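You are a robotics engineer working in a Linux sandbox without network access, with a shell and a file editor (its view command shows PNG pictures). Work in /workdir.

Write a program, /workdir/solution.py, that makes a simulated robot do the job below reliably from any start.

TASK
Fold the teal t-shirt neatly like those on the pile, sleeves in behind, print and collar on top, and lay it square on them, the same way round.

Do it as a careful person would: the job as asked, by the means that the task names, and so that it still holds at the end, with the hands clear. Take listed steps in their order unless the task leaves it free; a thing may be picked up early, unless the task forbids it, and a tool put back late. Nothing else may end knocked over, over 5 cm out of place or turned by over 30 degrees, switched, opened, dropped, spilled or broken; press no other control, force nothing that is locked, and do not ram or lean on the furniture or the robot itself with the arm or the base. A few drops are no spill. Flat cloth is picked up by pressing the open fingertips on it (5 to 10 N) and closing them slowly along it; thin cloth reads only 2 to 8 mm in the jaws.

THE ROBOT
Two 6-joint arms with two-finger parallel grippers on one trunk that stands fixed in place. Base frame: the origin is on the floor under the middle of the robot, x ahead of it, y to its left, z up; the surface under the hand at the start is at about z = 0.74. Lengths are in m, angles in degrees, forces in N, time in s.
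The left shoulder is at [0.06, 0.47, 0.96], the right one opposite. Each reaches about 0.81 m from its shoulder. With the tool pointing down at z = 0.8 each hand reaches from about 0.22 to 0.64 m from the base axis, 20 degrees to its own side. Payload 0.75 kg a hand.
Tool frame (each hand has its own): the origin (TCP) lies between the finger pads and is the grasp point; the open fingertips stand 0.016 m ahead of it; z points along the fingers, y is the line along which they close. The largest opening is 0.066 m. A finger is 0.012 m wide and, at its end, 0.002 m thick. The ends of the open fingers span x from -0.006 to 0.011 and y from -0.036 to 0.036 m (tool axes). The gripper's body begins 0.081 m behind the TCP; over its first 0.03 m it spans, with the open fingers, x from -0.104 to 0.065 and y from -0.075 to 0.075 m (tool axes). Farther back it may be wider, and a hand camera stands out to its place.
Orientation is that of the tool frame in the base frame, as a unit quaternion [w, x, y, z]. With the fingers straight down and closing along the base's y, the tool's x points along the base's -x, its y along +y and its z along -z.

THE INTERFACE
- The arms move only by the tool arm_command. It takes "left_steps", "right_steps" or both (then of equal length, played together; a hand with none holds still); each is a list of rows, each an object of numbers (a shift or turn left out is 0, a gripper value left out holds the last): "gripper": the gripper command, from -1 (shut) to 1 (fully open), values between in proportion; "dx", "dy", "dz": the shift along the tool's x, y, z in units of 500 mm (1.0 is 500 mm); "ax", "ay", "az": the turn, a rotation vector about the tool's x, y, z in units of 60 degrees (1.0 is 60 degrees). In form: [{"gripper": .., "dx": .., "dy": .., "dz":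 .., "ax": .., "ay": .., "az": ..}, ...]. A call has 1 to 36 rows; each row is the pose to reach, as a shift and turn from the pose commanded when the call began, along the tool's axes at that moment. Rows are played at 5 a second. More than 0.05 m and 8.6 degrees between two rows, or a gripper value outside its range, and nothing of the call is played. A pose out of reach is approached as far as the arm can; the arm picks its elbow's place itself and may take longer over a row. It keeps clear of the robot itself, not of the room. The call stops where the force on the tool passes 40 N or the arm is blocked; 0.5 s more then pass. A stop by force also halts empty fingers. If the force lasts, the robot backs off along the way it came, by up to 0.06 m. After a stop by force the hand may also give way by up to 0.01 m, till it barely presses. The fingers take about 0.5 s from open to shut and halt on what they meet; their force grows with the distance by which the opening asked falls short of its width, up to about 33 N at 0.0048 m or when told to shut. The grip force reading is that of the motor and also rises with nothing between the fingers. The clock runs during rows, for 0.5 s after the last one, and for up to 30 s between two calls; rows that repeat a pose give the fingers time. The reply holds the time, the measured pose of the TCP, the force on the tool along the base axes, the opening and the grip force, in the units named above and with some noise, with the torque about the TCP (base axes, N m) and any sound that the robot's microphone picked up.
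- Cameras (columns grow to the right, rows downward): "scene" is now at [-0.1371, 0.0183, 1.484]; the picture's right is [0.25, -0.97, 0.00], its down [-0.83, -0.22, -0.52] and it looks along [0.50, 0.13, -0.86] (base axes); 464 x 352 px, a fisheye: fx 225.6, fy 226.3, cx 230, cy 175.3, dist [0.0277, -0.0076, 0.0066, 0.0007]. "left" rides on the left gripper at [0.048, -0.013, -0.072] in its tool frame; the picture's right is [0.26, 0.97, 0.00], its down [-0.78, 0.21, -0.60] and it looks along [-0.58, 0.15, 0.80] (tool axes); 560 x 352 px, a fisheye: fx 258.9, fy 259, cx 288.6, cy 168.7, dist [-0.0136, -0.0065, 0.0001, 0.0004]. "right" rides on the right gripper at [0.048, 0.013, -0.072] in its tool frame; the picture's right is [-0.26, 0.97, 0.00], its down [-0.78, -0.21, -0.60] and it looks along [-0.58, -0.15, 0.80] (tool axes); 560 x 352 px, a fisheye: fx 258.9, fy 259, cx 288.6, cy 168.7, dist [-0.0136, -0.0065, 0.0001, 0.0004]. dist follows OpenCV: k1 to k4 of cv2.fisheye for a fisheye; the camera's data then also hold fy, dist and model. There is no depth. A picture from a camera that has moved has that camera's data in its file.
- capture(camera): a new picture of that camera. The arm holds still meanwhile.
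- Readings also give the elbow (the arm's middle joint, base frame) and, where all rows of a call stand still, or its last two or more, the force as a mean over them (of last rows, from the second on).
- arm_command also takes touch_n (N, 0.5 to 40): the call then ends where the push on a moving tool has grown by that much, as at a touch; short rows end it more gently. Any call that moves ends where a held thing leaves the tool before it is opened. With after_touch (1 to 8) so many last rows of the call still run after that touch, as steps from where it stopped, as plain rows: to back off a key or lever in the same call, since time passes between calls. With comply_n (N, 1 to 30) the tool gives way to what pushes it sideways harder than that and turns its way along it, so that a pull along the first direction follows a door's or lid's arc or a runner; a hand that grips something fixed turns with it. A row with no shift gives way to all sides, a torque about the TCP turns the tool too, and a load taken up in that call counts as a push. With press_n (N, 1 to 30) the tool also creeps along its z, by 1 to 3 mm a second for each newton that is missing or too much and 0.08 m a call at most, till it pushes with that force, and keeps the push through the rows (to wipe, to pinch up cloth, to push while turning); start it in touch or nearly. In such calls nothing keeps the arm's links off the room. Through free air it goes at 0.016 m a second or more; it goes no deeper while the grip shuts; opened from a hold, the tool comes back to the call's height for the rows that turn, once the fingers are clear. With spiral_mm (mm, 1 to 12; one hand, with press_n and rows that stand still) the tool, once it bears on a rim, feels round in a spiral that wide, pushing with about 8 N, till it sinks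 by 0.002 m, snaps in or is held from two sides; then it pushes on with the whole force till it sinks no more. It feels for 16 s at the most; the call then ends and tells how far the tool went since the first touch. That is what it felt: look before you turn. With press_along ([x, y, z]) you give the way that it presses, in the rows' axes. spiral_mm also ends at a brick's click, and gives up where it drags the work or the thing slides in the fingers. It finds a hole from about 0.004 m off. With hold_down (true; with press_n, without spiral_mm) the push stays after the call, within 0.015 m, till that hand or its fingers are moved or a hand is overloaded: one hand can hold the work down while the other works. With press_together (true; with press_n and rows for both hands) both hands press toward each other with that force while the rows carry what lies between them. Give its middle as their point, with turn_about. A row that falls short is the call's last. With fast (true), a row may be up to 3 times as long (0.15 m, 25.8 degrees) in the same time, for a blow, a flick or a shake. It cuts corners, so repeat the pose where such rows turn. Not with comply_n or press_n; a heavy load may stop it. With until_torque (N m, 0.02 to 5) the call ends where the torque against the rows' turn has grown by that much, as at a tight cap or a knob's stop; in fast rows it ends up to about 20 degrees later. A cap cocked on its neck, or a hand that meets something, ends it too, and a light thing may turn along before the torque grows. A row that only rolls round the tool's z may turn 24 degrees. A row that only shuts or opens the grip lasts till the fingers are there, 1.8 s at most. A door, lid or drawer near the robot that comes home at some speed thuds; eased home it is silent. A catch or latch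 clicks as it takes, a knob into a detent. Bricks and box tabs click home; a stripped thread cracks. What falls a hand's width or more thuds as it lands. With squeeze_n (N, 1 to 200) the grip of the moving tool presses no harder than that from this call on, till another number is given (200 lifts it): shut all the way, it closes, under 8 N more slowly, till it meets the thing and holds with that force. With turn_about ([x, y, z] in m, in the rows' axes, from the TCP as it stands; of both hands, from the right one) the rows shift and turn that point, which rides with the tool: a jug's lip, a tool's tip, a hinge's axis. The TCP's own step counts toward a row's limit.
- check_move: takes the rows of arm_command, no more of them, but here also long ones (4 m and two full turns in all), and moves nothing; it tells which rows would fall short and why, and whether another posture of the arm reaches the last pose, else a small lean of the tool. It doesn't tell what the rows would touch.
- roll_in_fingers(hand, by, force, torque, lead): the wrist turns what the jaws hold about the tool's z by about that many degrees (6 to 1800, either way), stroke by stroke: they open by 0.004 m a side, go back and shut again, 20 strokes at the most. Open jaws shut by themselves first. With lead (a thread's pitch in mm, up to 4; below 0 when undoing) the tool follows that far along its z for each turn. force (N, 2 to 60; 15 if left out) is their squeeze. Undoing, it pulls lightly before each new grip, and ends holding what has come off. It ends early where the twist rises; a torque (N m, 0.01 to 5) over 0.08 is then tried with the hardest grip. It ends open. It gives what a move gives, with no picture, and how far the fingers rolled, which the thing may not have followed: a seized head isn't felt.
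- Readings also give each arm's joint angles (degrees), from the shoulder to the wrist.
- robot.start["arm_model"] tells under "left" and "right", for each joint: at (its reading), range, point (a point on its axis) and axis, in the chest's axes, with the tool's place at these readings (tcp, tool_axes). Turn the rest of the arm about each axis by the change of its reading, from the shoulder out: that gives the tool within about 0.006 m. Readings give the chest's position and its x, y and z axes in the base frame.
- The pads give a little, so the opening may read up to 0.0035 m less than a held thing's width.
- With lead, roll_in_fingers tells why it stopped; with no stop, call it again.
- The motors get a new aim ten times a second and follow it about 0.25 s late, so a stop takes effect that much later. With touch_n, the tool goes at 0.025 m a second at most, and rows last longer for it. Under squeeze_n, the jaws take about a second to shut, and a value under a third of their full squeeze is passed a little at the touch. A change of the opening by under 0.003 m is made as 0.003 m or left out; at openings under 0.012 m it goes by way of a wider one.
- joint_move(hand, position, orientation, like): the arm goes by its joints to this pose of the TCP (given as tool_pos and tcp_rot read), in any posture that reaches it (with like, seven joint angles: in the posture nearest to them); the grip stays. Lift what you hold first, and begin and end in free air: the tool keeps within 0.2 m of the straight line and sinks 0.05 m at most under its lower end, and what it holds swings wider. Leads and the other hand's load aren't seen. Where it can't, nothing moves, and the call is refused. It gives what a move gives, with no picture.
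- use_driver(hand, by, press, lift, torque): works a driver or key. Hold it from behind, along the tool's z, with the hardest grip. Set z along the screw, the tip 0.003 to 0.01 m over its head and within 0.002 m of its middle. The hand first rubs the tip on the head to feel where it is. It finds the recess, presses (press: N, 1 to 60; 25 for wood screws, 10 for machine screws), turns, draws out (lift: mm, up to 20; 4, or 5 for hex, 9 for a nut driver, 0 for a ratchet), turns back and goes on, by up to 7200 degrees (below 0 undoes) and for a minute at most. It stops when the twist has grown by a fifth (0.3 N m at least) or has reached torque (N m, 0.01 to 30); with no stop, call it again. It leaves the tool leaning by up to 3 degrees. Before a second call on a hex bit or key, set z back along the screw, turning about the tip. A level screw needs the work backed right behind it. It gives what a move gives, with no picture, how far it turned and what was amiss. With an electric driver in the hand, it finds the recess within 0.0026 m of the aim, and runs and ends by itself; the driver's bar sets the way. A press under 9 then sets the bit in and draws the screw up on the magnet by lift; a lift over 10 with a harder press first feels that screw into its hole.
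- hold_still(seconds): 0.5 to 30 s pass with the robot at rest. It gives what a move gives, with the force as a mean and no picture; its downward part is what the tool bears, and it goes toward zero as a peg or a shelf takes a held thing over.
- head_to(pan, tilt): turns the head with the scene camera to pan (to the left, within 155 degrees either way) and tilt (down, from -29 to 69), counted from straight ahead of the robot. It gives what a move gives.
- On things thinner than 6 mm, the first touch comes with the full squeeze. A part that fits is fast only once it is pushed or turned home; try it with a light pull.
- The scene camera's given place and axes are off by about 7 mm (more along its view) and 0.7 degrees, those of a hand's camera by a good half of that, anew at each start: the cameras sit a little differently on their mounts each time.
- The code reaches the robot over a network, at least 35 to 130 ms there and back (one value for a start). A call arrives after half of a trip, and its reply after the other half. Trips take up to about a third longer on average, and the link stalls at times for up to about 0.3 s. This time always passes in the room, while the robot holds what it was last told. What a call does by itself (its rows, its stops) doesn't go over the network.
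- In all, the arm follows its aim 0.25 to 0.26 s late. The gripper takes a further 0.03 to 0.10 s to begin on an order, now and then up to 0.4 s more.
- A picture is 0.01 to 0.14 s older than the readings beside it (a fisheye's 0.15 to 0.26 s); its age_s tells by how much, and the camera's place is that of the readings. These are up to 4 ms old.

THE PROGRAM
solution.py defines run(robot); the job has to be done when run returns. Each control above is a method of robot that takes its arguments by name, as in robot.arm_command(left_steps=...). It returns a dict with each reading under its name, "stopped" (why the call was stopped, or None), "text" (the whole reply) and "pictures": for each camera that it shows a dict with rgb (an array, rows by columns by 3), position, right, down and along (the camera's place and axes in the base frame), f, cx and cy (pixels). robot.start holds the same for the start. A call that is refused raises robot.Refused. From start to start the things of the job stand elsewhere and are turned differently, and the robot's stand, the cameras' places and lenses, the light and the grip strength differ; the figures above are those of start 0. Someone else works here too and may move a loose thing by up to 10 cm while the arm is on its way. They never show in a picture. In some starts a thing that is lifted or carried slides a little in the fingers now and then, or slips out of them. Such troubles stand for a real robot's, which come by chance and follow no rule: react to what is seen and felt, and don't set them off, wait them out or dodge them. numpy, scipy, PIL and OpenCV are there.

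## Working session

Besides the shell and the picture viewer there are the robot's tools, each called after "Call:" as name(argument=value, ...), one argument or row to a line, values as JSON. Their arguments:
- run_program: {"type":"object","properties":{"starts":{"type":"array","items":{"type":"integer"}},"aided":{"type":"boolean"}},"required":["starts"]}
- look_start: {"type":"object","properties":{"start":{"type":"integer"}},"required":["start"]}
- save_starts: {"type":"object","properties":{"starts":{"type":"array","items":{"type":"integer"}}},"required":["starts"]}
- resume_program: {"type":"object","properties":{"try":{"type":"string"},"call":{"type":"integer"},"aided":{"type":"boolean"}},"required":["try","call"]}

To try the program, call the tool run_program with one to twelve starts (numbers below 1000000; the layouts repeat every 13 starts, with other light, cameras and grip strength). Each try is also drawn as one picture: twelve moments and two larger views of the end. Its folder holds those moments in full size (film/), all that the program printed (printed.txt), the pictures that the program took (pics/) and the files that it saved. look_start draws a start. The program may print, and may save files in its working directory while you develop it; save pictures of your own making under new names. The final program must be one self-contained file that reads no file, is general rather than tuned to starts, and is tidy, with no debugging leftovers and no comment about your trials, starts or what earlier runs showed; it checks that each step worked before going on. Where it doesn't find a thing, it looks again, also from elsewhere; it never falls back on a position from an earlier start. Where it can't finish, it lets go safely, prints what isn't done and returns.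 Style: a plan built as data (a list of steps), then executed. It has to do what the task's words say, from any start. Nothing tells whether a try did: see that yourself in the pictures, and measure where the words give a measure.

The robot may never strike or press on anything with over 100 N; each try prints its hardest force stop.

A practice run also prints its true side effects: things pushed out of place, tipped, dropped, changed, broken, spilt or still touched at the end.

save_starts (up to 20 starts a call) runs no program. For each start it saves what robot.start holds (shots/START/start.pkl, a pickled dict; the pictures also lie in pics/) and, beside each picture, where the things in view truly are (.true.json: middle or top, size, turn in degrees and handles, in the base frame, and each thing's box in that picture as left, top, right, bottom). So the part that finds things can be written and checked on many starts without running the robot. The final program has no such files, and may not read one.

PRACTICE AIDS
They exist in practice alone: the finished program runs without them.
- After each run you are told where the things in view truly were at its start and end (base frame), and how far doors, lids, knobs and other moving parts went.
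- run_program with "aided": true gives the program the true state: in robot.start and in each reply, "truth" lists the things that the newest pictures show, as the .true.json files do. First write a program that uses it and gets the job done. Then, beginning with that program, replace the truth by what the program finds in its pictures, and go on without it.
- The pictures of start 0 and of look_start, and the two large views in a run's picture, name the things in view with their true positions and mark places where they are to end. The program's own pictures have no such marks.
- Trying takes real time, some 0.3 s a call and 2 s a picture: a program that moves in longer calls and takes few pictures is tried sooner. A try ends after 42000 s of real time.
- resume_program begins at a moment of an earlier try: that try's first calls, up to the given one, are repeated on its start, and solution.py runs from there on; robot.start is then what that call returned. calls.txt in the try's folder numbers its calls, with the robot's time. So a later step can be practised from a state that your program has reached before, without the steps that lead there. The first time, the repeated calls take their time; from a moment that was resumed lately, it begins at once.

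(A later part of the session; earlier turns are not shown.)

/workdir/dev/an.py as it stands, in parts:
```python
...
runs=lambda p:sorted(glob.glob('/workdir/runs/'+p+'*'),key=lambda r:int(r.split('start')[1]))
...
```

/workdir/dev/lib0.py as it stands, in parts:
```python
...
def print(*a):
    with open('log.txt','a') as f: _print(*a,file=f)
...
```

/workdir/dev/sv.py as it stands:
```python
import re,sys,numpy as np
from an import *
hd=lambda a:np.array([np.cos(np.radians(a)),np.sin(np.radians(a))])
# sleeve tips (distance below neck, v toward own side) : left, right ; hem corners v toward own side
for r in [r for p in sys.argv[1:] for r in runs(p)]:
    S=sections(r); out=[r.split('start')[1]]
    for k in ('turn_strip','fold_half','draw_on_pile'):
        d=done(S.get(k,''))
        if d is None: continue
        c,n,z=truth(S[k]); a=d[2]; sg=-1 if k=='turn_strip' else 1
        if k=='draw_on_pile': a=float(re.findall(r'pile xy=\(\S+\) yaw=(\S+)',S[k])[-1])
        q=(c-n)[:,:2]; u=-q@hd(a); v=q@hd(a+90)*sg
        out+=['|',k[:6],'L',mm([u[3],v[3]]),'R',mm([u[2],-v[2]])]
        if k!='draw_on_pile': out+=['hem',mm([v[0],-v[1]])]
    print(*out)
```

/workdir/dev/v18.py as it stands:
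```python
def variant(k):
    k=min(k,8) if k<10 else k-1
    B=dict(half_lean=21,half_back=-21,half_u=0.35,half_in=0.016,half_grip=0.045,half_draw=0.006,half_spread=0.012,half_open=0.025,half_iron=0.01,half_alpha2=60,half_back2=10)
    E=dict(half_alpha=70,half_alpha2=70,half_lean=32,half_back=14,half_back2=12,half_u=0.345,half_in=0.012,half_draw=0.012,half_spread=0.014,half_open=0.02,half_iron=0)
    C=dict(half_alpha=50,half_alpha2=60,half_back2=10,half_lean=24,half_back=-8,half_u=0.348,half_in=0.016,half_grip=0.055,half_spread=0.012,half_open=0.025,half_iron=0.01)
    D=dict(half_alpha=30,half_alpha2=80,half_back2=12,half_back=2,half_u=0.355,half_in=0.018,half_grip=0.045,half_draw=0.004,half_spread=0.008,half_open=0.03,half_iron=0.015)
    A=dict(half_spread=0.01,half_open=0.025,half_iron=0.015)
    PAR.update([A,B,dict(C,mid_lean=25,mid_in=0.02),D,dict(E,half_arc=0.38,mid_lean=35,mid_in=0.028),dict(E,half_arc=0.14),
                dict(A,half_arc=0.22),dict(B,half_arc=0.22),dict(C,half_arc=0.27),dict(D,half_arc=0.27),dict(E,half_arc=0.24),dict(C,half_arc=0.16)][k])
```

Call:
run_program(
  starts=[117,118,119,120,121,122,123,124,125,127,128,129],
  aided=true,
)

```text
start 117: the program ran to its end; ended at 160 s after 108 calls; force stops 1, the hardest at 47 N; side effects: none; picture: runs/018_start117/film.png
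truly, at the start (base frame, m): teal t-shirt middle [0.423, 0.035, 0.742], its own corners (two of the hem, then the upper outer ends) [[0.192, 0.142, 0.742], [0.252, -0.153, 0.742], [0.567, -0.171, 0.743], [0.476, 0.281, 0.743]], the middle of its top edge [0.599, 0.071, 0.742], 100% lying open; folded teal t-shirt middle [0.344, -0.401, 0.791], turned -78.0 degrees; folded teal t-shirt middle [0.343, -0.392, 0.77], turned -76.0 degrees; folded teal t-shirt middle [0.34, -0.399, 0.75], turned -79.0 degrees
truly, at the end (base frame, m): teal t-shirt middle [0.329, -0.393, 0.815], its own corners (two of the hem, then the upper outer ends) [[0.393, -0.326, 0.81], [0.369, -0.362, 0.813], [0.402, -0.397, 0.815], [0.338, -0.366, 0.813]], the middle of its top edge [0.423, -0.362, 0.811], 28% lying open; folded teal t-shirt middle [0.344, -0.401, 0.791], turned -78.0 degrees; folded teal t-shirt middle [0.343, -0.392, 0.77], turned -76.0 degrees; folded teal t-shirt middle [0.34, -0.399, 0.75], turned -79.0 degrees
Could not turn its collar toward the robot: a place is out of the right hand's reach. Trying again.
Could not fold it in half: stopped in row 4 (left hand): the force on the tool passed its limit at 47 N (the readings are from after the stop); the commanded pose is now the measured one. Trying again.
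The shirt lies folded on the pile.

start 118: the program ran to its end; ended at 109 s after 64 calls; force stops 0; side effects: none; picture: runs/018_start118/film.png
truly, at the start (base frame, m): teal t-shirt middle [0.453, 0.061, 0.742], its own corners (two of the hem, then the upper outer ends) [[0.244, 0.206, 0.742], [0.252, -0.095, 0.742], [0.56, -0.166, 0.743], [0.547, 0.294, 0.743]], the middle of its top edge [0.633, 0.066, 0.742], 100% lying open; folded teal t-shirt middle [0.348, -0.386, 0.791], turned -84.0 degrees; folded teal t-shirt middle [0.348, -0.378, 0.77], turned -83.0 degrees; folded teal t-shirt middle [0.344, -0.385, 0.75], turned -86.0 degrees
truly, at the end (base frame, m): teal t-shirt middle [0.425, -0.012, 0.747], its own corners (two of the hem, then the upper outer ends) [[0.618, -0.014, 0.749], [0.61, -0.055, 0.762], [0.335, 0.02, 0.762], [0.313, -0.059, 0.745]], the middle of its top edge [0.251, 0.0, 0.742], 50% lying open; folded teal t-shirt middle [0.348, -0.386, 0.791], turned -84.0 degrees; folded teal t-shirt middle [0.348, -0.378, 0.77], turned -83.0 degrees; folded teal t-shirt middle [0.344, -0.385, 0.75], turned -86.0 degrees
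Could not fold it in half: right hand out of reach, approached as far as the arm can: row 1 (row 1: the arm would meet the robot's body; short by 0.009 m and 0.0 degrees). Trying again.
Could not fold it in half: right hand out of reach, approached as far as the arm can: row 10 (row 10: the arm would meet the robot's body; short by 0.017 m and 0.0 degrees). Trying again.
Could not fold it in half: right hand out of reach, approached as far as the arm can: row 10 (row 10: the arm would meet the robot's body; short by 0.003 m and 0.0 degrees). Trying again.
Stopped: right hand out of reach, approached as far as the arm can: row 10 (row 10: the arm would meet the robot's body; short by 0.007 m and 0.0 degrees). Not done: fold it in half; slide it up to the pile; lay it on the pile.

start 119: the program ran to its end; ended at 163 s after 99 calls; force stops 1, the hardest at 55 N; side effects: none; picture: runs/018_start119/film.png
truly, at the start (base frame, m): teal t-shirt middle [0.423, 0.016, 0.742], its own corners (two of the hem, then the upper outer ends) [[0.241, 0.195, 0.742], [0.198, -0.103, 0.742], [0.49, -0.226, 0.743], [0.556, 0.23, 0.743]], the middle of its top edge [0.601, -0.01, 0.742], 100% lying open; folded teal t-shirt middle [0.357, -0.362, 0.791], turned -79.0 degrees; folded teal t-shirt middle [0.357, -0.353, 0.77], turned -77.0 degrees; folded teal t-shirt middle [0.353, -0.361, 0.75], turned -80.0 degrees
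truly, at the end (base frame, m): teal t-shirt middle [0.355, -0.354, 0.812], its own corners (two of the hem, then the upper outer ends) [[0.418, -0.262, 0.812], [0.44, -0.339, 0.815], [0.399, -0.415, 0.813], [0.412, -0.333, 0.806]], the middle of its top edge [0.444, -0.346, 0.818], 32% lying open; folded teal t-shirt middle [0.357, -0.362, 0.791], turned -79.0 degrees; folded teal t-shirt middle [0.357, -0.353, 0.77], turned -77.0 degrees; folded teal t-shirt middle [0.353, -0.361, 0.75], turned -80.0 degrees
Could not fold it in half: stopped in row 4 (right hand): the force on the tool passed its limit at 55 N (the readings are from after the stop); the commanded pose is now the measured one. Trying again.
The shirt lies folded on the pile.

start 120: the program ran to its end; ended at 138 s after 95 calls; force stops 0; side effects: none; picture: runs/018_start120/film.png
truly, at the start (base frame, m): teal t-shirt middle [0.474, -0.041, 0.742], its own corners (two of the hem, then the upper outer ends) [[0.275, 0.117, 0.742], [0.263, -0.184, 0.742], [0.566, -0.275, 0.743], [0.583, 0.185, 0.743]], the middle of its top edge [0.654, -0.048, 0.742], 100% lying open; folded teal t-shirt middle [0.453, -0.484, 0.791], turned -112.0 degrees; folded teal t-shirt middle [0.453, -0.48, 0.77], turned -111.0 degrees; folded teal t-shirt middle [0.445, -0.484, 0.75], turned -114.0 degrees
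truly, at the end (base frame, m): teal t-shirt middle [0.723, -0.302, 0.756], its own corners (two of the hem, then the upper outer ends) [[0.788, -0.287, 0.746], [0.765, -0.326, 0.754], [0.688, -0.401, 0.741], [0.783, -0.239, 0.75]], the middle of its top edge [0.825, -0.323, 0.742], 26% lying open; folded teal t-shirt middle [0.453, -0.484, 0.791], turned -112.0 degrees; folded teal t-shirt middle [0.453, -0.48, 0.77], turned -111.0 degrees; folded teal t-shirt middle [0.445, -0.484, 0.75], turned -114.0 degrees
Could not lay it on the pile: a place is out of the right hand's reach. Trying again.
Could not lay it on the pile: a place is out of the right hand's reach. Trying again.
Could not lay it on the pile: a place is out of the right hand's reach. Trying again.
Stopped: a place is out of the right hand's reach. Not done: lay it on the pile.

start 121: the program ran to its end; ended at 141 s after 88 calls; force stops 0; side effects: none; picture: runs/018_start121/film.png
truly, at the start (base frame, m): teal t-shirt middle [0.495, -0.087, 0.742], its own corners (two of the hem, then the upper outer ends) [[0.26, 0.011, 0.742], [0.332, -0.282, 0.742], [0.648, -0.286, 0.743], [0.538, 0.161, 0.743]], the middle of its top edge [0.67, -0.044, 0.742], 100% lying open; folded teal t-shirt middle [0.367, -0.467, 0.791], turned -102.0 degrees; folded teal t-shirt middle [0.368, -0.462, 0.77], turned -101.0 degrees; folded teal t-shirt middle [0.36, -0.467, 0.75], turned -104.0 degrees
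truly, at the end (base frame, m): teal t-shirt middle [0.358, -0.471, 0.815], its own corners (two of the hem, then the upper outer ends) [[0.443, -0.46, 0.818], [0.407, -0.468, 0.82], [0.38, -0.508, 0.813], [0.387, -0.525, 0.825]], the middle of its top edge [0.434, -0.486, 0.809], 24% lying open; folded teal t-shirt middle [0.367, -0.467, 0.791], turned -102.0 degrees; folded teal t-shirt middle [0.367, -0.462, 0.77], turned -101.0 degrees; folded teal t-shirt middle [0.36, -0.467, 0.75], turned -104.0 degrees
The shirt lies folded on the pile.

start 122: the program ran to its end; ended at 143 s after 92 calls; force stops 0; side effects: none; picture: runs/018_start122/film.png
truly, at the start (base frame, m): teal t-shirt middle [0.484, 0.015, 0.742], its own corners (two of the hem, then the upper outer ends) [[0.344, 0.227, 0.742], [0.24, -0.056, 0.743], [0.5, -0.236, 0.743], [0.658, 0.197, 0.743]], the middle of its top edge [0.654, -0.047, 0.742], 100% lying open; folded teal t-shirt middle [0.38, -0.409, 0.791], turned -60.0 degrees; folded teal t-shirt middle [0.376, -0.408, 0.77], turned -59.0 degrees; folded teal t-shirt middle [0.375, -0.414, 0.75], turned -61.0 degrees
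truly, at the end (base frame, m): teal t-shirt middle [0.375, -0.414, 0.813], its own corners (two of the hem, then the upper outer ends) [[0.446, -0.34, 0.808], [0.465, -0.38, 0.818], [0.365, -0.406, 0.806], [0.412, -0.44, 0.82]], the middle of its top edge [0.441, -0.378, 0.807], 29% lying open; folded teal t-shirt middle [0.38, -0.41, 0.791], turned -60.0 degrees; folded teal t-shirt middle [0.376, -0.408, 0.77], turned -59.0 degrees; folded teal t-shirt middle [0.375, -0.414, 0.75], turned -61.0 degrees
The shirt lies folded on the pile.

start 123: the program ran to its end; ended at 146 s after 92 calls; force stops 0; side effects: none; picture: runs/018_start123/film.png
truly, at the start (base frame, m): teal t-shirt middle [0.426, -0.061, 0.742], its own corners (two of the hem, then the upper outer ends) [[0.225, 0.095, 0.742], [0.216, -0.206, 0.742], [0.52, -0.294, 0.743], [0.534, 0.166, 0.743]], the middle of its top edge [0.606, -0.067, 0.742], 100% lying open; folded teal t-shirt middle [0.365, -0.437, 0.791], turned -110.0 degrees; folded teal t-shirt middle [0.365, -0.433, 0.77], turned -109.0 degrees; folded teal t-shirt middle [0.357, -0.437, 0.75], turned -111.0 degrees
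truly, at the end (base frame, m): teal t-shirt middle [0.354, -0.451, 0.813], its own corners (two of the hem, then the upper outer ends) [[0.442, -0.458, 0.808], [0.409, -0.509, 0.809], [0.366, -0.44, 0.806], [0.358, -0.519, 0.825]], the middle of its top edge [0.43, -0.498, 0.825], 28% lying open; folded teal t-shirt middle [0.365, -0.437, 0.791], turned -110.0 degrees; folded teal t-shirt middle [0.365, -0.433, 0.77], turned -109.0 degrees; folded teal t-shirt middle [0.357, -0.437, 0.75], turned -111.0 degrees
The shirt lies folded on the pile.

start 124: the program ran to its end; ended at 132 s after 88 calls; force stops 1, the hardest at 51 N; side effects: none; picture: runs/018_start124/film.png
truly, at the start (base frame, m): teal t-shirt middle [0.441, -0.047, 0.742], its own corners (two of the hem, then the upper outer ends) [[0.215, 0.069, 0.742], [0.262, -0.228, 0.742], [0.577, -0.259, 0.743], [0.504, 0.196, 0.743]], the middle of its top edge [0.619, -0.019, 0.742], 100% lying open; folded teal t-shirt middle [0.346, -0.446, 0.791], turned -72.0 degrees; folded teal t-shirt middle [0.344, -0.437, 0.77], turned -71.0 degrees; folded teal t-shirt middle [0.341, -0.445, 0.75], turned -73.0 degrees
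truly, at the end (base frame, m): teal t-shirt middle [0.43, -0.012, 0.746], its own corners (two of the hem, then the upper outer ends) [[0.627, 0.006, 0.754], [0.614, -0.063, 0.762], [0.346, 0.029, 0.761], [0.33, -0.07, 0.745]], the middle of its top edge [0.257, 0.002, 0.742], 51% lying open; folded teal t-shirt middle [0.346, -0.446, 0.791], turned -72.0 degrees; folded teal t-shirt middle [0.344, -0.437, 0.77], turned -71.0 degrees; folded teal t-shirt middle [0.341, -0.445, 0.75], turned -73.0 degrees
Could not fold it in half: left hand out of reach, approached as far as the arm can: row 1 (row 1: the arm would meet the robot's body; short by 0.003 m and 0.0 degrees). Trying again.
Could not fold it in half: stopped in row 2 (right hand): the force on the tool passed its limit at 51 N (the readings are from after the stop); the commanded pose is now the measured one. Trying again.
Could not fold it in half: left hand out of reach, approached as far as the arm can: row 2 (row 2: the arm would meet the robot's body; short by 0.006 m and 0.0 degrees). Trying again.
Stopped: left hand out of reach, approached as far as the arm can: row 1 (row 1: the arm would meet the robot's body; short by 0.003 m and 0.0 degrees). Not done: fold it in half; slide it up to the pile; lay it on the pile.

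start 125: the program ran to its end; ended at 140 s after 92 calls; force stops 0; side effects: none; picture: runs/018_start125/film.png
truly, at the start (base frame, m): teal t-shirt middle [0.433, -0.077, 0.742], its own corners (two of the hem, then the upper outer ends) [[0.211, 0.048, 0.742], [0.247, -0.251, 0.742], [0.561, -0.293, 0.743], [0.505, 0.164, 0.743]], the middle of its top edge [0.612, -0.055, 0.742], 100% lying open; folded teal t-shirt middle [0.363, -0.419, 0.791], turned -71.0 degrees; folded teal t-shirt middle [0.361, -0.41, 0.77], turned -70.0 degrees; folded teal t-shirt middle [0.358, -0.418, 0.75], turned -72.0 degrees
truly, at the end (base frame, m): teal t-shirt middle [0.353, -0.426, 0.813], its own corners (two of the hem, then the upper outer ends) [[0.406, -0.391, 0.807], [0.421, -0.421, 0.811], [0.378, -0.402, 0.806], [0.414, -0.46, 0.817]], the middle of its top edge [0.45, -0.404, 0.823], 29% lying open; folded teal t-shirt middle [0.363, -0.419, 0.791], turned -71.0 degrees; folded teal t-shirt middle [0.361, -0.41, 0.77], turned -70.0 degrees; folded teal t-shirt middle [0.358, -0.418, 0.75], turned -72.0 degrees
The shirt lies folded on the pile.

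start 127: the program ran to its end; ended at 136 s after 97 calls; force stops 0; side effects: none; picture: runs/018_start127/film.png
truly, at the start (base frame, m): teal t-shirt middle [0.428, 0.04, 0.742], its own corners (two of the hem, then the upper outer ends) [[0.189, 0.127, 0.742], [0.275, -0.162, 0.742], [0.591, -0.152, 0.743], [0.46, 0.29, 0.743]], the middle of its top edge [0.601, 0.092, 0.742], 100% lying open; folded teal t-shirt middle [0.351, -0.337, 0.791], turned -114.0 degrees; folded teal t-shirt middle [0.35, -0.333, 0.77], turned -113.0 degrees; folded teal t-shirt middle [0.342, -0.337, 0.75], turned -116.0 degrees
truly, at the end (base frame, m): teal t-shirt middle [0.344, -0.343, 0.812], its own corners (two of the hem, then the upper outer ends) [[0.423, -0.357, 0.809], [0.395, -0.413, 0.81], [0.341, -0.343, 0.805], [0.362, -0.395, 0.817]], the middle of its top edge [0.425, -0.4, 0.803], 29% lying open; folded teal t-shirt middle [0.351, -0.337, 0.791], turned -114.0 degrees; folded teal t-shirt middle [0.35, -0.333, 0.77], turned -113.0 degrees; folded teal t-shirt middle [0.342, -0.337, 0.75], turned -116.0 degrees
The shirt lies folded on the pile.

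start 128: the program ran to its end; ended at 151 s after 102 calls; force stops 1, the hardest at 40 N; side effects: none; picture: runs/018_start128/film.png
truly, at the start (base frame, m): teal t-shirt middle [0.502, -0.089, 0.742], its own corners (two of the hem, then the upper outer ends) [[0.292, 0.056, 0.742], [0.301, -0.245, 0.742], [0.609, -0.316, 0.743], [0.596, 0.144, 0.743]], the middle of its top edge [0.682, -0.084, 0.742], 100% lying open; folded teal t-shirt middle [0.517, -0.494, 0.791], turned -90.0 degrees; folded teal t-shirt middle [0.518, -0.49, 0.77], turned -89.0 degrees; folded teal t-shirt middle [0.513, -0.496, 0.75], turned -92.0 degrees
truly, at the end (base frame, m): teal t-shirt middle [0.5, -0.478, 0.813], its own corners (two of the hem, then the upper outer ends) [[0.58, -0.403, 0.817], [0.592, -0.498, 0.82], [0.509, -0.484, 0.806], [0.527, -0.47, 0.822]], the middle of its top edge [0.582, -0.472, 0.807], 29% lying open; folded teal t-shirt middle [0.516, -0.494, 0.791], turned -90.0 degrees; folded teal t-shirt middle [0.518, -0.49, 0.77], turned -89.0 degrees; folded teal t-shirt middle [0.513, -0.496, 0.75], turned -92.0 degrees
Could not fold it in half: stopped in row 4 (right hand): the force on the tool passed its limit at 40 N (the readings are from after the stop); the commanded pose is now the measured one. Trying again.
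The shirt lies folded on the pile.

start 129: the program ran to its end; ended at 142 s after 91 calls; force stops 0; side effects: none; picture: runs/018_start129/film.png
truly, at the start (base frame, m): teal t-shirt middle [0.401, 0.07, 0.742], its own corners (two of the hem, then the upper outer ends) [[0.198, 0.224, 0.742], [0.194, -0.077, 0.742], [0.498, -0.162, 0.743], [0.505, 0.298, 0.743]], the middle of its top edge [0.581, 0.067, 0.742], 100% lying open; folded teal t-shirt middle [0.337, -0.327, 0.791], turned -72.0 degrees; folded teal t-shirt middle [0.335, -0.318, 0.77], turned -71.0 degrees; folded teal t-shirt middle [0.332, -0.326, 0.75], turned -73.0 degrees
truly, at the end (base frame, m): teal t-shirt middle [0.338, -0.33, 0.812], its own corners (two of the hem, then the upper outer ends) [[0.421, -0.269, 0.808], [0.435, -0.33, 0.818], [0.349, -0.312, 0.806], [0.394, -0.334, 0.814]], the middle of its top edge [0.415, -0.325, 0.819], 29% lying open; folded teal t-shirt middle [0.337, -0.327, 0.791], turned -72.0 degrees; folded teal t-shirt middle [0.335, -0.318, 0.77], turned -71.0 degrees; folded teal t-shirt middle [0.332, -0.326, 0.75], turned -73.0 degrees
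The shirt lies folded on the pile.
```

```bash
cd /workdir/dev; python3 sv.py 018; python3 fin2.py 018 5
```

```text
117 | turn_s L [ 81 -71] R [86 -6] hem [ 5 13] | fold_h L [97  0] R [63 77] hem [ 5 13] | draw_o L [84 16] R [29 29]
118 | turn_s L [ 66 -55] R [ 82 -26] hem [10 31]
119 | turn_s L [ 73 -38] R [ 93 -30] hem [38 33] | fold_h L [ 50 -24] R [88 84] hem [38 32] | draw_o L [29 19] R [58 58]
120 | turn_s L [ 85 -65] R [ 68 -26] hem [13 24] | fold_h L [57 74] R [118 100] hem [29 14]
121 | turn_s L [ 72 -60] R [ 42 -26] hem [-1 11] | fold_h L [ 57 -51] R [74 50] hem [0 8] | draw_o L [ 39 -47] R [49 32]
122 | turn_s L [ 69 -66] R [ 74 -34] hem [13 36] | fold_h L [ 69 -42] R [ 96 -17] hem [21 29] | draw_o L [ 57 -38] R [ 80 -15]
123 | turn_s L [ 74 -61] R [ 87 -40] hem [25 50] | fold_h L [ 49 -46] R [ 80 -20] hem [33 40] | draw_o L [ 62 -42] R [ 79 -35]
124 | turn_s L [ 77 -69] R [ 88 -30] hem [18 51]
125 | turn_s L [ 64 -64] R [ 80 -32] hem [-1 28] | fold_h L [ 55 -52] R [81 -4] hem [ 5 21] | draw_o L [ 52 -41] R [ 67 -25]
127 | turn_s L [ 73 -44] R [ 70 -32] hem [23 32] | fold_h L [ 57 -34] R [108   4] hem [25 47] | draw_o L [ 60 -21] R [100 -18]
128 | turn_s L [ 70 -45] R [ 70 -41] hem [41 36] | fold_h L [70  0] R [88  8] hem [43 22] | draw_o L [55  2] R [73 12]
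129 | turn_s L [ 55 -33] R [ 68 -38] hem [23 58] | fold_h L [ 24 -19] R [ 74 -16] hem [23 62] | draw_o L [23 -2] R [ 58 -34]
117 off [18  5] pile [187 172] L [ 88 106 104] R [-83 -77 -76] u [ 90 -96] top 43 open 0.28
119 off [ -2 -16] pile [184 169] L [ 96 104 116] R [-83 -89 -90] u [ 97 -84] top 34 open 0.32
121 off [-12  -8] pile [181 166] L [79 78 83] R [-67 -74 -71] u [ 93 -82] top 41 open 0.24
122 off [-11   7] pile [188 173] L [84 89 93] R [-87 -95 -92] u [102 -84] top 37 open 0.29
123 off [ -5 -19] pile [186 170] L [77 80 83] R [ -88 -101 -102] u [ 92 -84] top 41 open 0.28
125 off [ -4 -23] pile [190 175] L [90 91 92] R [-84 -88 -90] u [ 95 -97] top 37 open 0.29
127 off [-12   7] pile [185 170] L [86 85 83] R [ -82  -95 -100] u [ 94 -87] top 41 open 0.29
128 off [-19  -2] pile [187 171] L [101 112 111] R [-81 -85 -79] u [ 85 -98] top 39 open 0.29
129 off [ 8 -6] pile [190 175] L [91 91 92] R [-88 -97 -93] u [ 99 -87] top 36 open 0.29
```

View /workdir/dev/t.png

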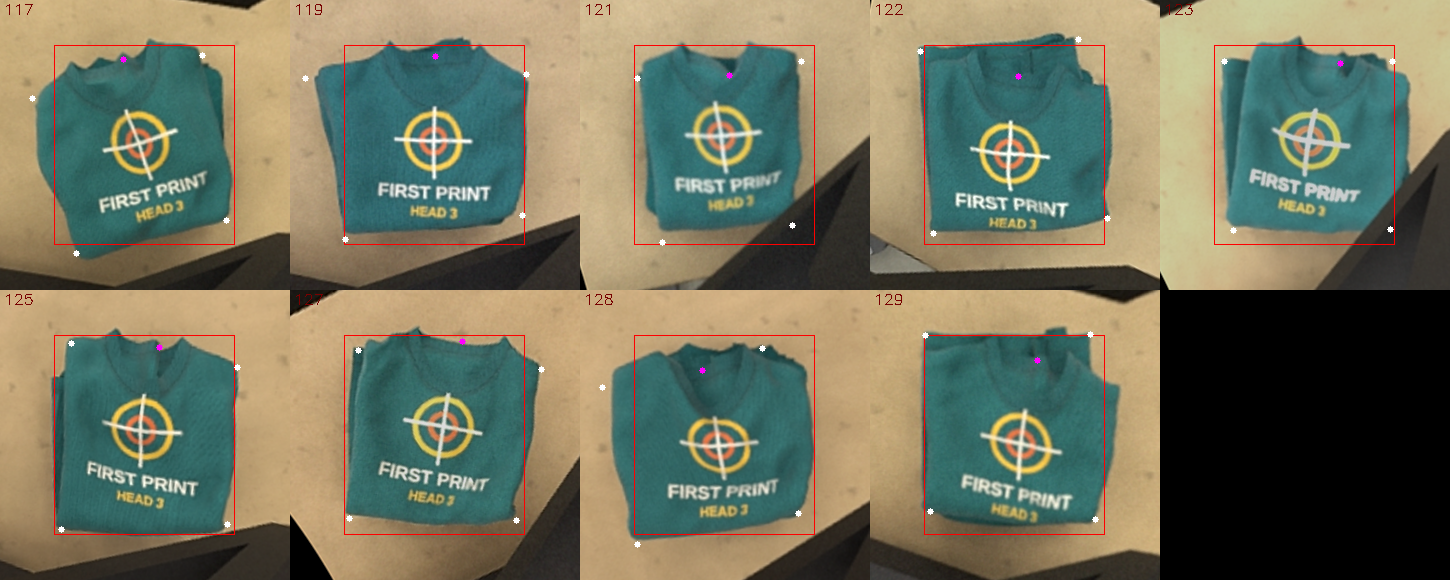

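```bash
cd /workdir/dev; H=0.14 RES=0.0014 python3 pk.py 018 8 fold_half:held:fold_half fold_half:look:fold_half; grep -v '^ t=\|^TOP\|^PIC' ../runs/018_start120/log.txt | cut -c1-220 | sed -n '/== fold_half/,$p' | head -50; grep -v '^ t=\|^TOP\|^PIC' ../runs/018_start117/log.txt | cut -c1-200 | sed -n '/== fold_side/,/== fold_half/p'
```

```text
== fold_half
edge [0.3129 0.086 ] 0.0047
edge [ 0.3017 -0.0741] 0.0066
TRUTH [[0.624, 0.007, 0.755], [0.607, -0.029, 0.756], [0.327, 0.041, 0.759], [0.337, -0.051, 0.747]] [0.257, 0.02, 0.742] top 0.769 corners [[0.627, 0.067, 0.747], [0.244, 0.071, 0.742], [0.272, -0.064, 0.742], [0.626, -
change 0.0
TRUTH [[0.615, 0.02, 0.748], [0.595, -0.022, 0.753], [0.523, -0.1, 0.741], [0.603, 0.067, 0.748]] [0.649, -0.011, 0.768] top 0.799 corners [[0.618, -0.076, 0.746], [0.65, 0.051, 0.772], [0.48, 0.078, 0.756], [0.465, -0.0
TRUTH [[0.612, 0.02, 0.746], [0.592, -0.021, 0.754], [0.523, -0.1, 0.741], [0.602, 0.067, 0.749]] [0.651, -0.013, 0.742] top 0.794 corners [[0.608, -0.09, 0.764], [0.658, 0.054, 0.768], [0.478, 0.078, 0.754], [0.455, -0.
fit xy=(0.551,-0.006) yaw=-6.1 l=0.078 r=0.078 fl=0.000 fr=0.000 len=0.166 [9.627e-01 5.000e-04]
print [ 0.4398 -0.4837] -20
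fit xy=(0.453,-0.487) yaw=-20.2 l=0.085 r=0.085 fl=0.000 fr=0.000 len=0.180 [9.653e-01 2.000e-04]
DONE xy=(0.551,-0.006) yaw=-6.1 l=0.078 r=0.078 fl=0.000 fr=0.000 len=0.166 | pile xy=(0.453,-0.487) yaw=-20.2 l=0.085 r=0.085 fl=0.000 fr=0.000 len=0.180 cor [0.0023 0.0022] dz 0.0032
== bring_to_pile
TRUTH [[0.612, 0.02, 0.746], [0.593, -0.02, 0.754], [0.523, -0.101, 0.741], [0.602, 0.067, 0.75]] [0.652, -0.013, 0.742] top 0.793 corners [[0.645, -0.054, 0.756], [0.657, 0.052, 0.771], [0.478, 0.078, 0.755], [0.457, -0
change 0.0
TRUTH [[0.788, -0.287, 0.746], [0.765, -0.326, 0.754], [0.688, -0.401, 0.741], [0.783, -0.239, 0.75]] [0.825, -0.323, 0.742] top 0.793 corners [[0.838, -0.26, 0.77], [0.659, -0.217, 0.755], [0.627, -0.353, 0.771], [0.775
fit xy=(0.730,-0.307) yaw=-5.8 l=0.084 r=0.084 fl=0.000 fr=0.000 len=0.158 [0.9402 0.0011]
print [ 0.4398 -0.4837] -20
fit xy=(0.452,-0.486) yaw=-20.0 l=0.085 r=0.085 fl=0.000 fr=0.000 len=0.180 [9.661e-01 2.000e-04]
TRUTH [[0.788, -0.287, 0.746], [0.765, -0.326, 0.754], [0.688, -0.401, 0.741], [0.783, -0.239, 0.75]] [0.825, -0.323, 0.742] top 0.793 corners [[0.838, -0.26, 0.77], [0.659, -0.217, 0.755], [0.627, -0.353, 0.771], [0.775
fit xy=(0.730,-0.307) yaw=-6.0 l=0.084 r=0.084 fl=0.000 fr=0.000 len=0.159 [0.9403 0.0011]
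print [ 0.4402 -0.4836] -21
fit xy=(0.451,-0.486) yaw=-20.1 l=0.085 r=0.085 fl=0.000 fr=0.000 len=0.180 [9.648e-01 2.000e-04]
DONE xy=(0.730,-0.307) yaw=-6.0 l=0.084 r=0.084 fl=0.000 fr=0.000 len=0.159 | pile xy=(0.451,-0.486) yaw=-20.1 l=0.085 r=0.085 fl=0.000 fr=0.000 len=0.180 cor [0.0023 0.0022] dz 0.0032
== draw_on_pile
corner [ 0.6603 -0.3633] [0.0185 0.0191]
EXC hover a place is out of the right hand's reach
EXC pinch a place is out of the right hand's reach
TRUTH [[0.788, -0.287, 0.746], [0.765, -0.326, 0.754], [0.688, -0.401, 0.741], [0.783, -0.239, 0.75]] [0.825, -0.323, 0.742] top 0.793 corners [[0.838, -0.26, 0.77], [0.659, -0.217, 0.755], [0.627, -0.353, 0.771], [0.775
fit xy=(0.730,-0.307) yaw=-5.4 l=0.084 r=0.084 fl=0.000 fr=0.000 len=0.157 [0.9454 0.0012]
corner [ 0.6658 -0.3715] [0.0216 0.0116]
EXC hover a place is out of the right hand's reach
EXC pinch a place is out of the right hand's reach
TRUTH [[0.788, -0.287, 0.746], [0.765, -0.326, 0.754], [0.688, -0.401, 0.741], [0.783, -0.239, 0.75]] [0.825, -0.323, 0.742] top 0.793 corners [[0.838, -0.26, 0.77], [0.659, -0.217, 0.755], [0.627, -0.353, 0.771], [0.775
fit xy=(0.728,-0.306) yaw=-8.5 l=0.083 r=0.083 fl=0.000 fr=0.000 len=0.158 [0.9472 0.0011]
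corner [ 0.66  -0.363] [0.0227 0.0134]
EXC hover a place is out of the right hand's reach
EXC pinch a place is out of the right hand's reach
TRUTH [[0.788, -0.287, 0.746], [0.765, -0.326, 0.754], [0.688, -0.401, 0.741], [0.783, -0.239, 0.75]] [0.825, -0.323, 0.742] top 0.793 corners [[0.838, -0.26, 0.77], [0.659, -0.217, 0.755], [0.627, -0.353, 0.771], [0.775
fit xy=(0.730,-0.307) yaw=-5.4 l=0.084 r=0.084 fl=0.000 fr=0.000 len=0.158 [0.9402 0.0011]
corner [ 0.667  -0.3724] [0.0234 0.0111]
EXC hover a place is out of the right hand's reach
EXC pinch a place is out of the right hand's reach
EXC carry_out a place is out of the right hand's reach
== fold_side
corner [0.2969 0.152 ] [-0.0055 -0.0153]
corner [ 0.3657 -0.1383] [0.0014 0.0031]
edge [0.3337 0.179 ] 0.0093
TRUTH [[0.525, -0.157, 0.753], [0.355, -0.143, 0.742], [0.297, 0.16, 0.741], [0.454, 0.145, 0.746]] [0.525, 0.225, 0.742] top 0.759 corners [[0.591, 0.219, 0.747], [0.297, 0.16, 0.741], [0.355, -0.143
change 0.0
TRUTH [[0.515, -0.162, 0.754], [0.423, -0.099, 0.764], [0.53, 0.139, 0.756], [0.448, 0.139, 0.746]] [0.519, 0.217, 0.742] top 0.784 corners [[0.585, 0.211, 0.747], [0.43, 0.211, 0.751], [0.4, -0.129, 
TRUTH [[0.506, -0.139, 0.753], [0.495, -0.097, 0.759], [0.539, 0.163, 0.767], [0.463, 0.169, 0.746]] [0.541, 0.242, 0.742] top 0.772 corners [[0.607, 0.23, 0.746], [0.446, 0.245, 0.747], [0.424, -0.11
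fit xy=(0.515,0.055) yaw=84.4 l=0.075 r=0.075 fl=0.043 fr=0.043 len=0.374 [0.9805 0.    ]
DONE xy=(0.515,0.055) yaw=84.4 l=0.075 r=0.075 fl=0.043 fr=0.043 len=0.374 | pile xy=(0.326,-0.404) yaw=13.2 l=0.085 r=0.085 fl=0.000 fr=0.000 len=0.180 cor [ 0.0138 -0.0014] dz 0.0039
== turn_strip
EXC slide a place is out of the right hand's reach
TRUTH [[0.506, -0.139, 0.753], [0.495, -0.097, 0.759], [0.539, 0.163, 0.767], [0.463, 0.169, 0.746]] [0.541, 0.242, 0.742] top 0.772 corners [[0.607, 0.23, 0.746], [0.446, 0.245, 0.747], [0.424, -0.11
fit xy=(0.500,0.060) yaw=78.5 l=0.093 r=0.093 fl=-0.063 fr=-0.063 len=0.372 [0.8161 0.0076]
fit xy=(0.507,0.058) yaw=80.4 l=0.085 r=0.085 fl=-0.038 fr=-0.038 len=0.373 [0.8793 0.0034]
TRUTH [[0.506, -0.139, 0.753], [0.495, -0.097, 0.759], [0.539, 0.163, 0.767], [0.463, 0.169, 0.746]] [0.541, 0.242, 0.742] top 0.772 corners [[0.607, 0.23, 0.746], [0.446, 0.245, 0.747], [0.424, -0.11
change 0.0
TRUTH [[0.629, 0.03, 0.754], [0.59, 0.011, 0.76], [0.333, 0.018, 0.767], [0.331, -0.059, 0.745]] [0.247, 0.008, 0.742] top 0.772 corners [[0.619, -0.056, 0.746], [0.626, 0.087, 0.75], [0.249, 0.074, 0
fit xy=(0.438,0.007) yaw=182.6 l=0.075 r=0.075 fl=0.030 fr=0.030 len=0.387 [9.697e-01 1.000e-04]
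DONE xy=(0.438,0.007) yaw=182.6 l=0.075 r=0.075 fl=0.030 fr=0.030 len=0.387 | pile xy=(0.326,-0.404) yaw=13.2 l=0.085 r=0.085 fl=0.000 fr=0.000 len=0.180 cor [ 0.0138 -0.0014] dz 0.0039
== fold_half
```

View /workdir/dev/t.png

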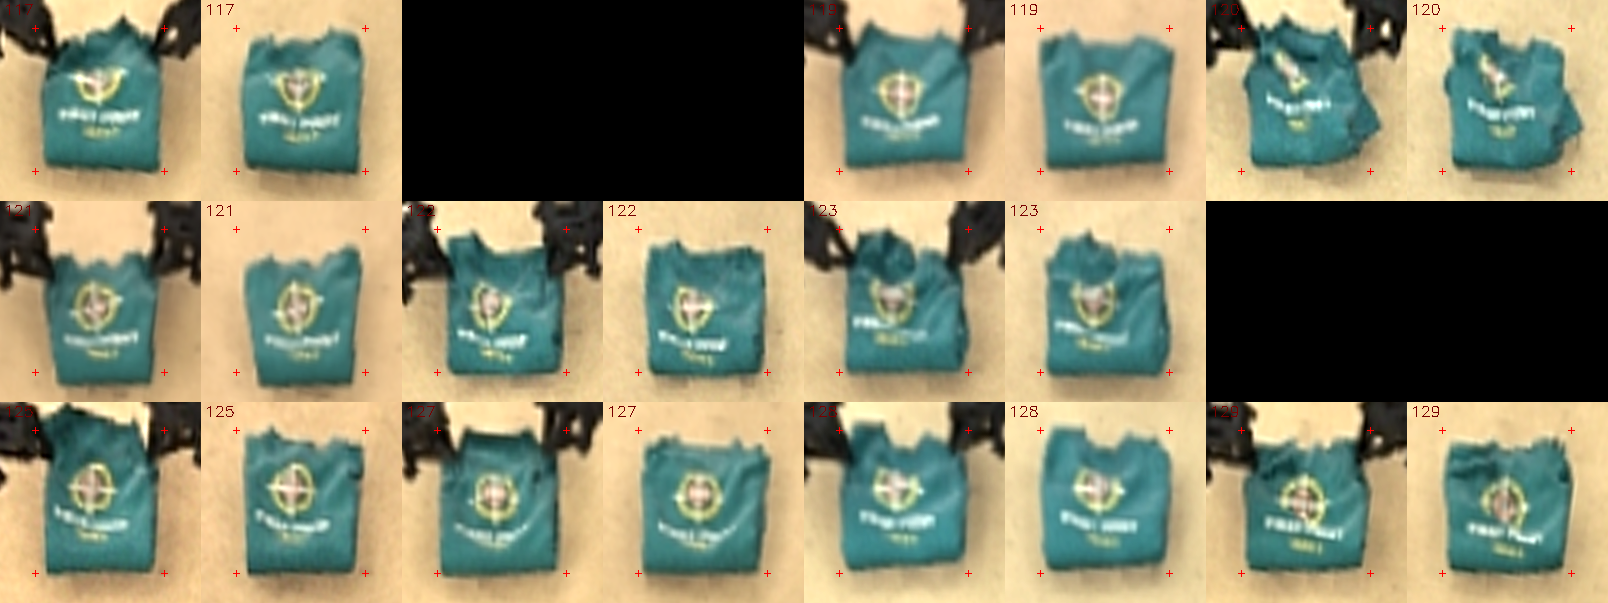

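```bash
cd /workdir/dev; cat an.py; cat > hp.py <<'EOF'
import sys,re
from an import *
# hp.py RUN step : forces and widths per call
for r in runs(sys.argv[1]):
    L=open(r+'/log.txt').read()
    sec=L.split('== '+sys.argv[2])[1].split('\n== ')[0]
    out=[]
    for l in sec.splitlines():
        if l.startswith(' t='):
            m=re.findall(r'([lr]) aim=\[.*?\] h=(\S+) err=\[(.*?)\] Fz=(\S+) w=(\S+)',l)
            if any(float(x[1])<0.001 or float(x[4])<0.015 for x in m): out.append(' '.join(f"{x[0]}{float(x[1])*1000:.0f}/{float(x[3]):.0f}N"+(f"/w{float(x[4])*1000:.1f}" if float(x[4])<0.015 else '') for x in m))
        if l.startswith('EXC pinch') or l.startswith('EXC carry '): out.append('!!')
    print(r.split('start')[1],' | '.join(out)[:int(sys.argv[3]) if len(sys.argv)>3 else 330])
EOF
python3 hp.py 018 fold_half
```

```text
import glob,re,sys,numpy as np
np.set_printoptions(suppress=True,linewidth=200)
def sections(r):
    L=open(r+'/log.txt').read(); return {s.split('\n')[0].strip():s for s in L.split('\n== ')[1:]}
def truth(s,i=-1):
    T=re.findall(r'TRUTH (\[\[.*?\]\]) (\[.*?\]) top (\S+)',s)[i]; return np.array(eval(T[0])),np.array(eval(T[1])),float(T[2])
def done(s):
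    m=re.findall(r'DONE xy=\((\S+),(\S+)\) yaw=(\S+) l=(\S+) r=(\S+) fl=(\S+) fr=(\S+) len=(\S+)',s)
    return np.array(m[-1],float) if m else None
def pics(r):
    out=[]; step=None
    for l in open(r+'/log.txt'):
        if l.startswith('=='): step=l.split()[1]
        if l.startswith('PIC scene'): out.append((step,l.split()[3]))
    return list(zip(out,sorted(glob.glob(r+'/pics/*_scene.png'))[1:]))
runs=lambda p:sorted(glob.glob('/workdir/runs/'+p+'*'),key=lambda r:int(r.split('start')[1]))
mm=lambda a:np.round(np.array(a)*1000).astype(int)
if __name__=='__main__':
  for r in runs(sys.argv[1]):
    S=sections(r); out=[r.split('start')[1]]
    for name in ('expect_flat_shirt','turn_shirt'):
        c,n,_=truth(S[name]); d=done(S[name]); ctr=((c[0]+c[1])/2+n)[:2]/2
        out+=[name[:4],'err',mm(d[:2]-ctr)]
    out+=['true',mm(ctr),d[2]]
    d=done(S['flip_over']); out+=['flip',mm(d[:2]),d[2],mm(d[[4,6]])]
    d=done(S['fold_side']); out+=['strip',mm(d[[3,5]]),mm(truth(S['fold_side'])[2]-.742)]
    for k in ('turn_strip','fold_half','bring_to_pile'):
        d=done(S.get(k,''))
        if d is not None: out+=[k[:6],mm(d[:2]),d[2],mm(d[[3,5 if k=='turn_strip' else 7]])]
    print(*out)

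117 l-2/5N r-2/4N | l-6/12N r-6/5N | l-6/11N r-10/11N | l-6/-4N/w3.6 r-10/1N/w3.7 | !! | l-2/4N r-2/3N | l-6/13N r-6/4N | l-6/12N r-10/11N | l-6/12N/w3.2 r-10/13N/w4.9 | l129/-0N/w3.1 r123/-1N/w4.6 | l17/4N/w3.1 r11/2N/w4.8
118 l-2/3N r-2/4N | !! | !! | !! | !!
119 l-2/4N r-2/4N | l-6/11N r-6/4N | l-6/11N r-10/14N | l-6/-2N/w5.2 r-10/-4N/w4.1 | !! | l-2/9N r-2/9N | l-3/9N r-4/11N | l-3/8N/w4.4 r-4/9N/w5.2 | l124/2N/w3.7 r124/2N/w4.4 | l16/5N/w3.7 r15/5N/w3.3
120 l-2/3N r-2/10N | l-6/5N r-3/12N | l-10/6N r-3/13N | l-13/10N r-3/12N | l-13/10N/w5.9 r-3/13N/w1.7 | l124/-1N/w3.1 r133/1N/w1.7 | l11/3N/w3.1 r20/4N/w1.4
121 l-2/10N r-2/9N | l-2/10N r-4/12N | l-2/11N/w4.2 r-4/15N/w5.1 | l116/3N/w3.8 r113/4N/w4.5 | l21/4N/w4.0 r18/4N/w4.5
122 l-2/4N r-2/4N | l-6/4N r-6/9N | l-10/9N r-7/12N | l-11/11N r-7/12N | l-11/14N/w4.7 r-7/13N/w2.7 | l47/3N/w3.0 r51/3N/w2.5 | l13/3N/w3.0 r17/6N/w2.5
123 l-2/5N r-2/3N | l-6/4N r-6/8N | l-10/13N r-9/16N | l-10/14N/w4.0 r-9/12N/w3.0 | l71/2N/w2.0 r71/2N/w2.6 | l15/4N/w2.0 r15/4N/w2.6
124 l-2/3N r-2/5N | l-6/3N r-5/8N | l-10/5N r-7/12N | l-14/7N r-7/11N | l-17/8N r-7/11N | l-19/7N r-7/11N | l-22/8N r-7/12N | !! | l-2/-4N r-2/-4N | !! | l-2/3N r-2/8N | l-6/4N r-3/9N | l-10/4N r-4/9N | l-14/8N r-4/10N | l-14/1N r-4/14N | !! | l-2/4N r-2/13N | l-6/7N r-2/10N | l-8/13N r-3/12N | l-8/6N r-3/12N | !!
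125 l-2/4N r-2/4N | l-6/3N r-6/4N | l-10/10N r-10/11N | l-10/9N/w3.4 r-10/14N/w3.8 | l83/1N/w3.2 r82/1N/w3.6 | l14/1N/w3.2 r13/4N/w3.6
127 l-2/14N r-2/4N | l-2/14N r-6/15N | l-2/12N/w4.8 r-6/13N/w1.2 | r-2/16N | r-2/10N/w2.6 | l94/0N/w4.0 r91/1N/w2.4 | l23/3N/w4.0 r20/4N/w2.4
128 l-2/4N r-2/10N | l-6/10N r-2/10N | l-6/-0N/w4.3 r-2/1N/w4.9 | !! | l-2/3N r-2/11N | l-6/11N r-2/11N | l-6/11N/w3.5 r-2/20N/w6.2 | l77/2N/w3.2 r81/2N/w2.5 | l17/6N/w3.2 r21/4N/w2.5
129 l-2/4N r-2/4N | l-6/7N r-6/9N | l-9/10N r-7/10N | l-9/11N/w3.4 r-7/9N/w4.9 | l53/2N/w3.4 r55/3N/w2.3 | l14/5N/w3.4 r15/5N/w2.1
```

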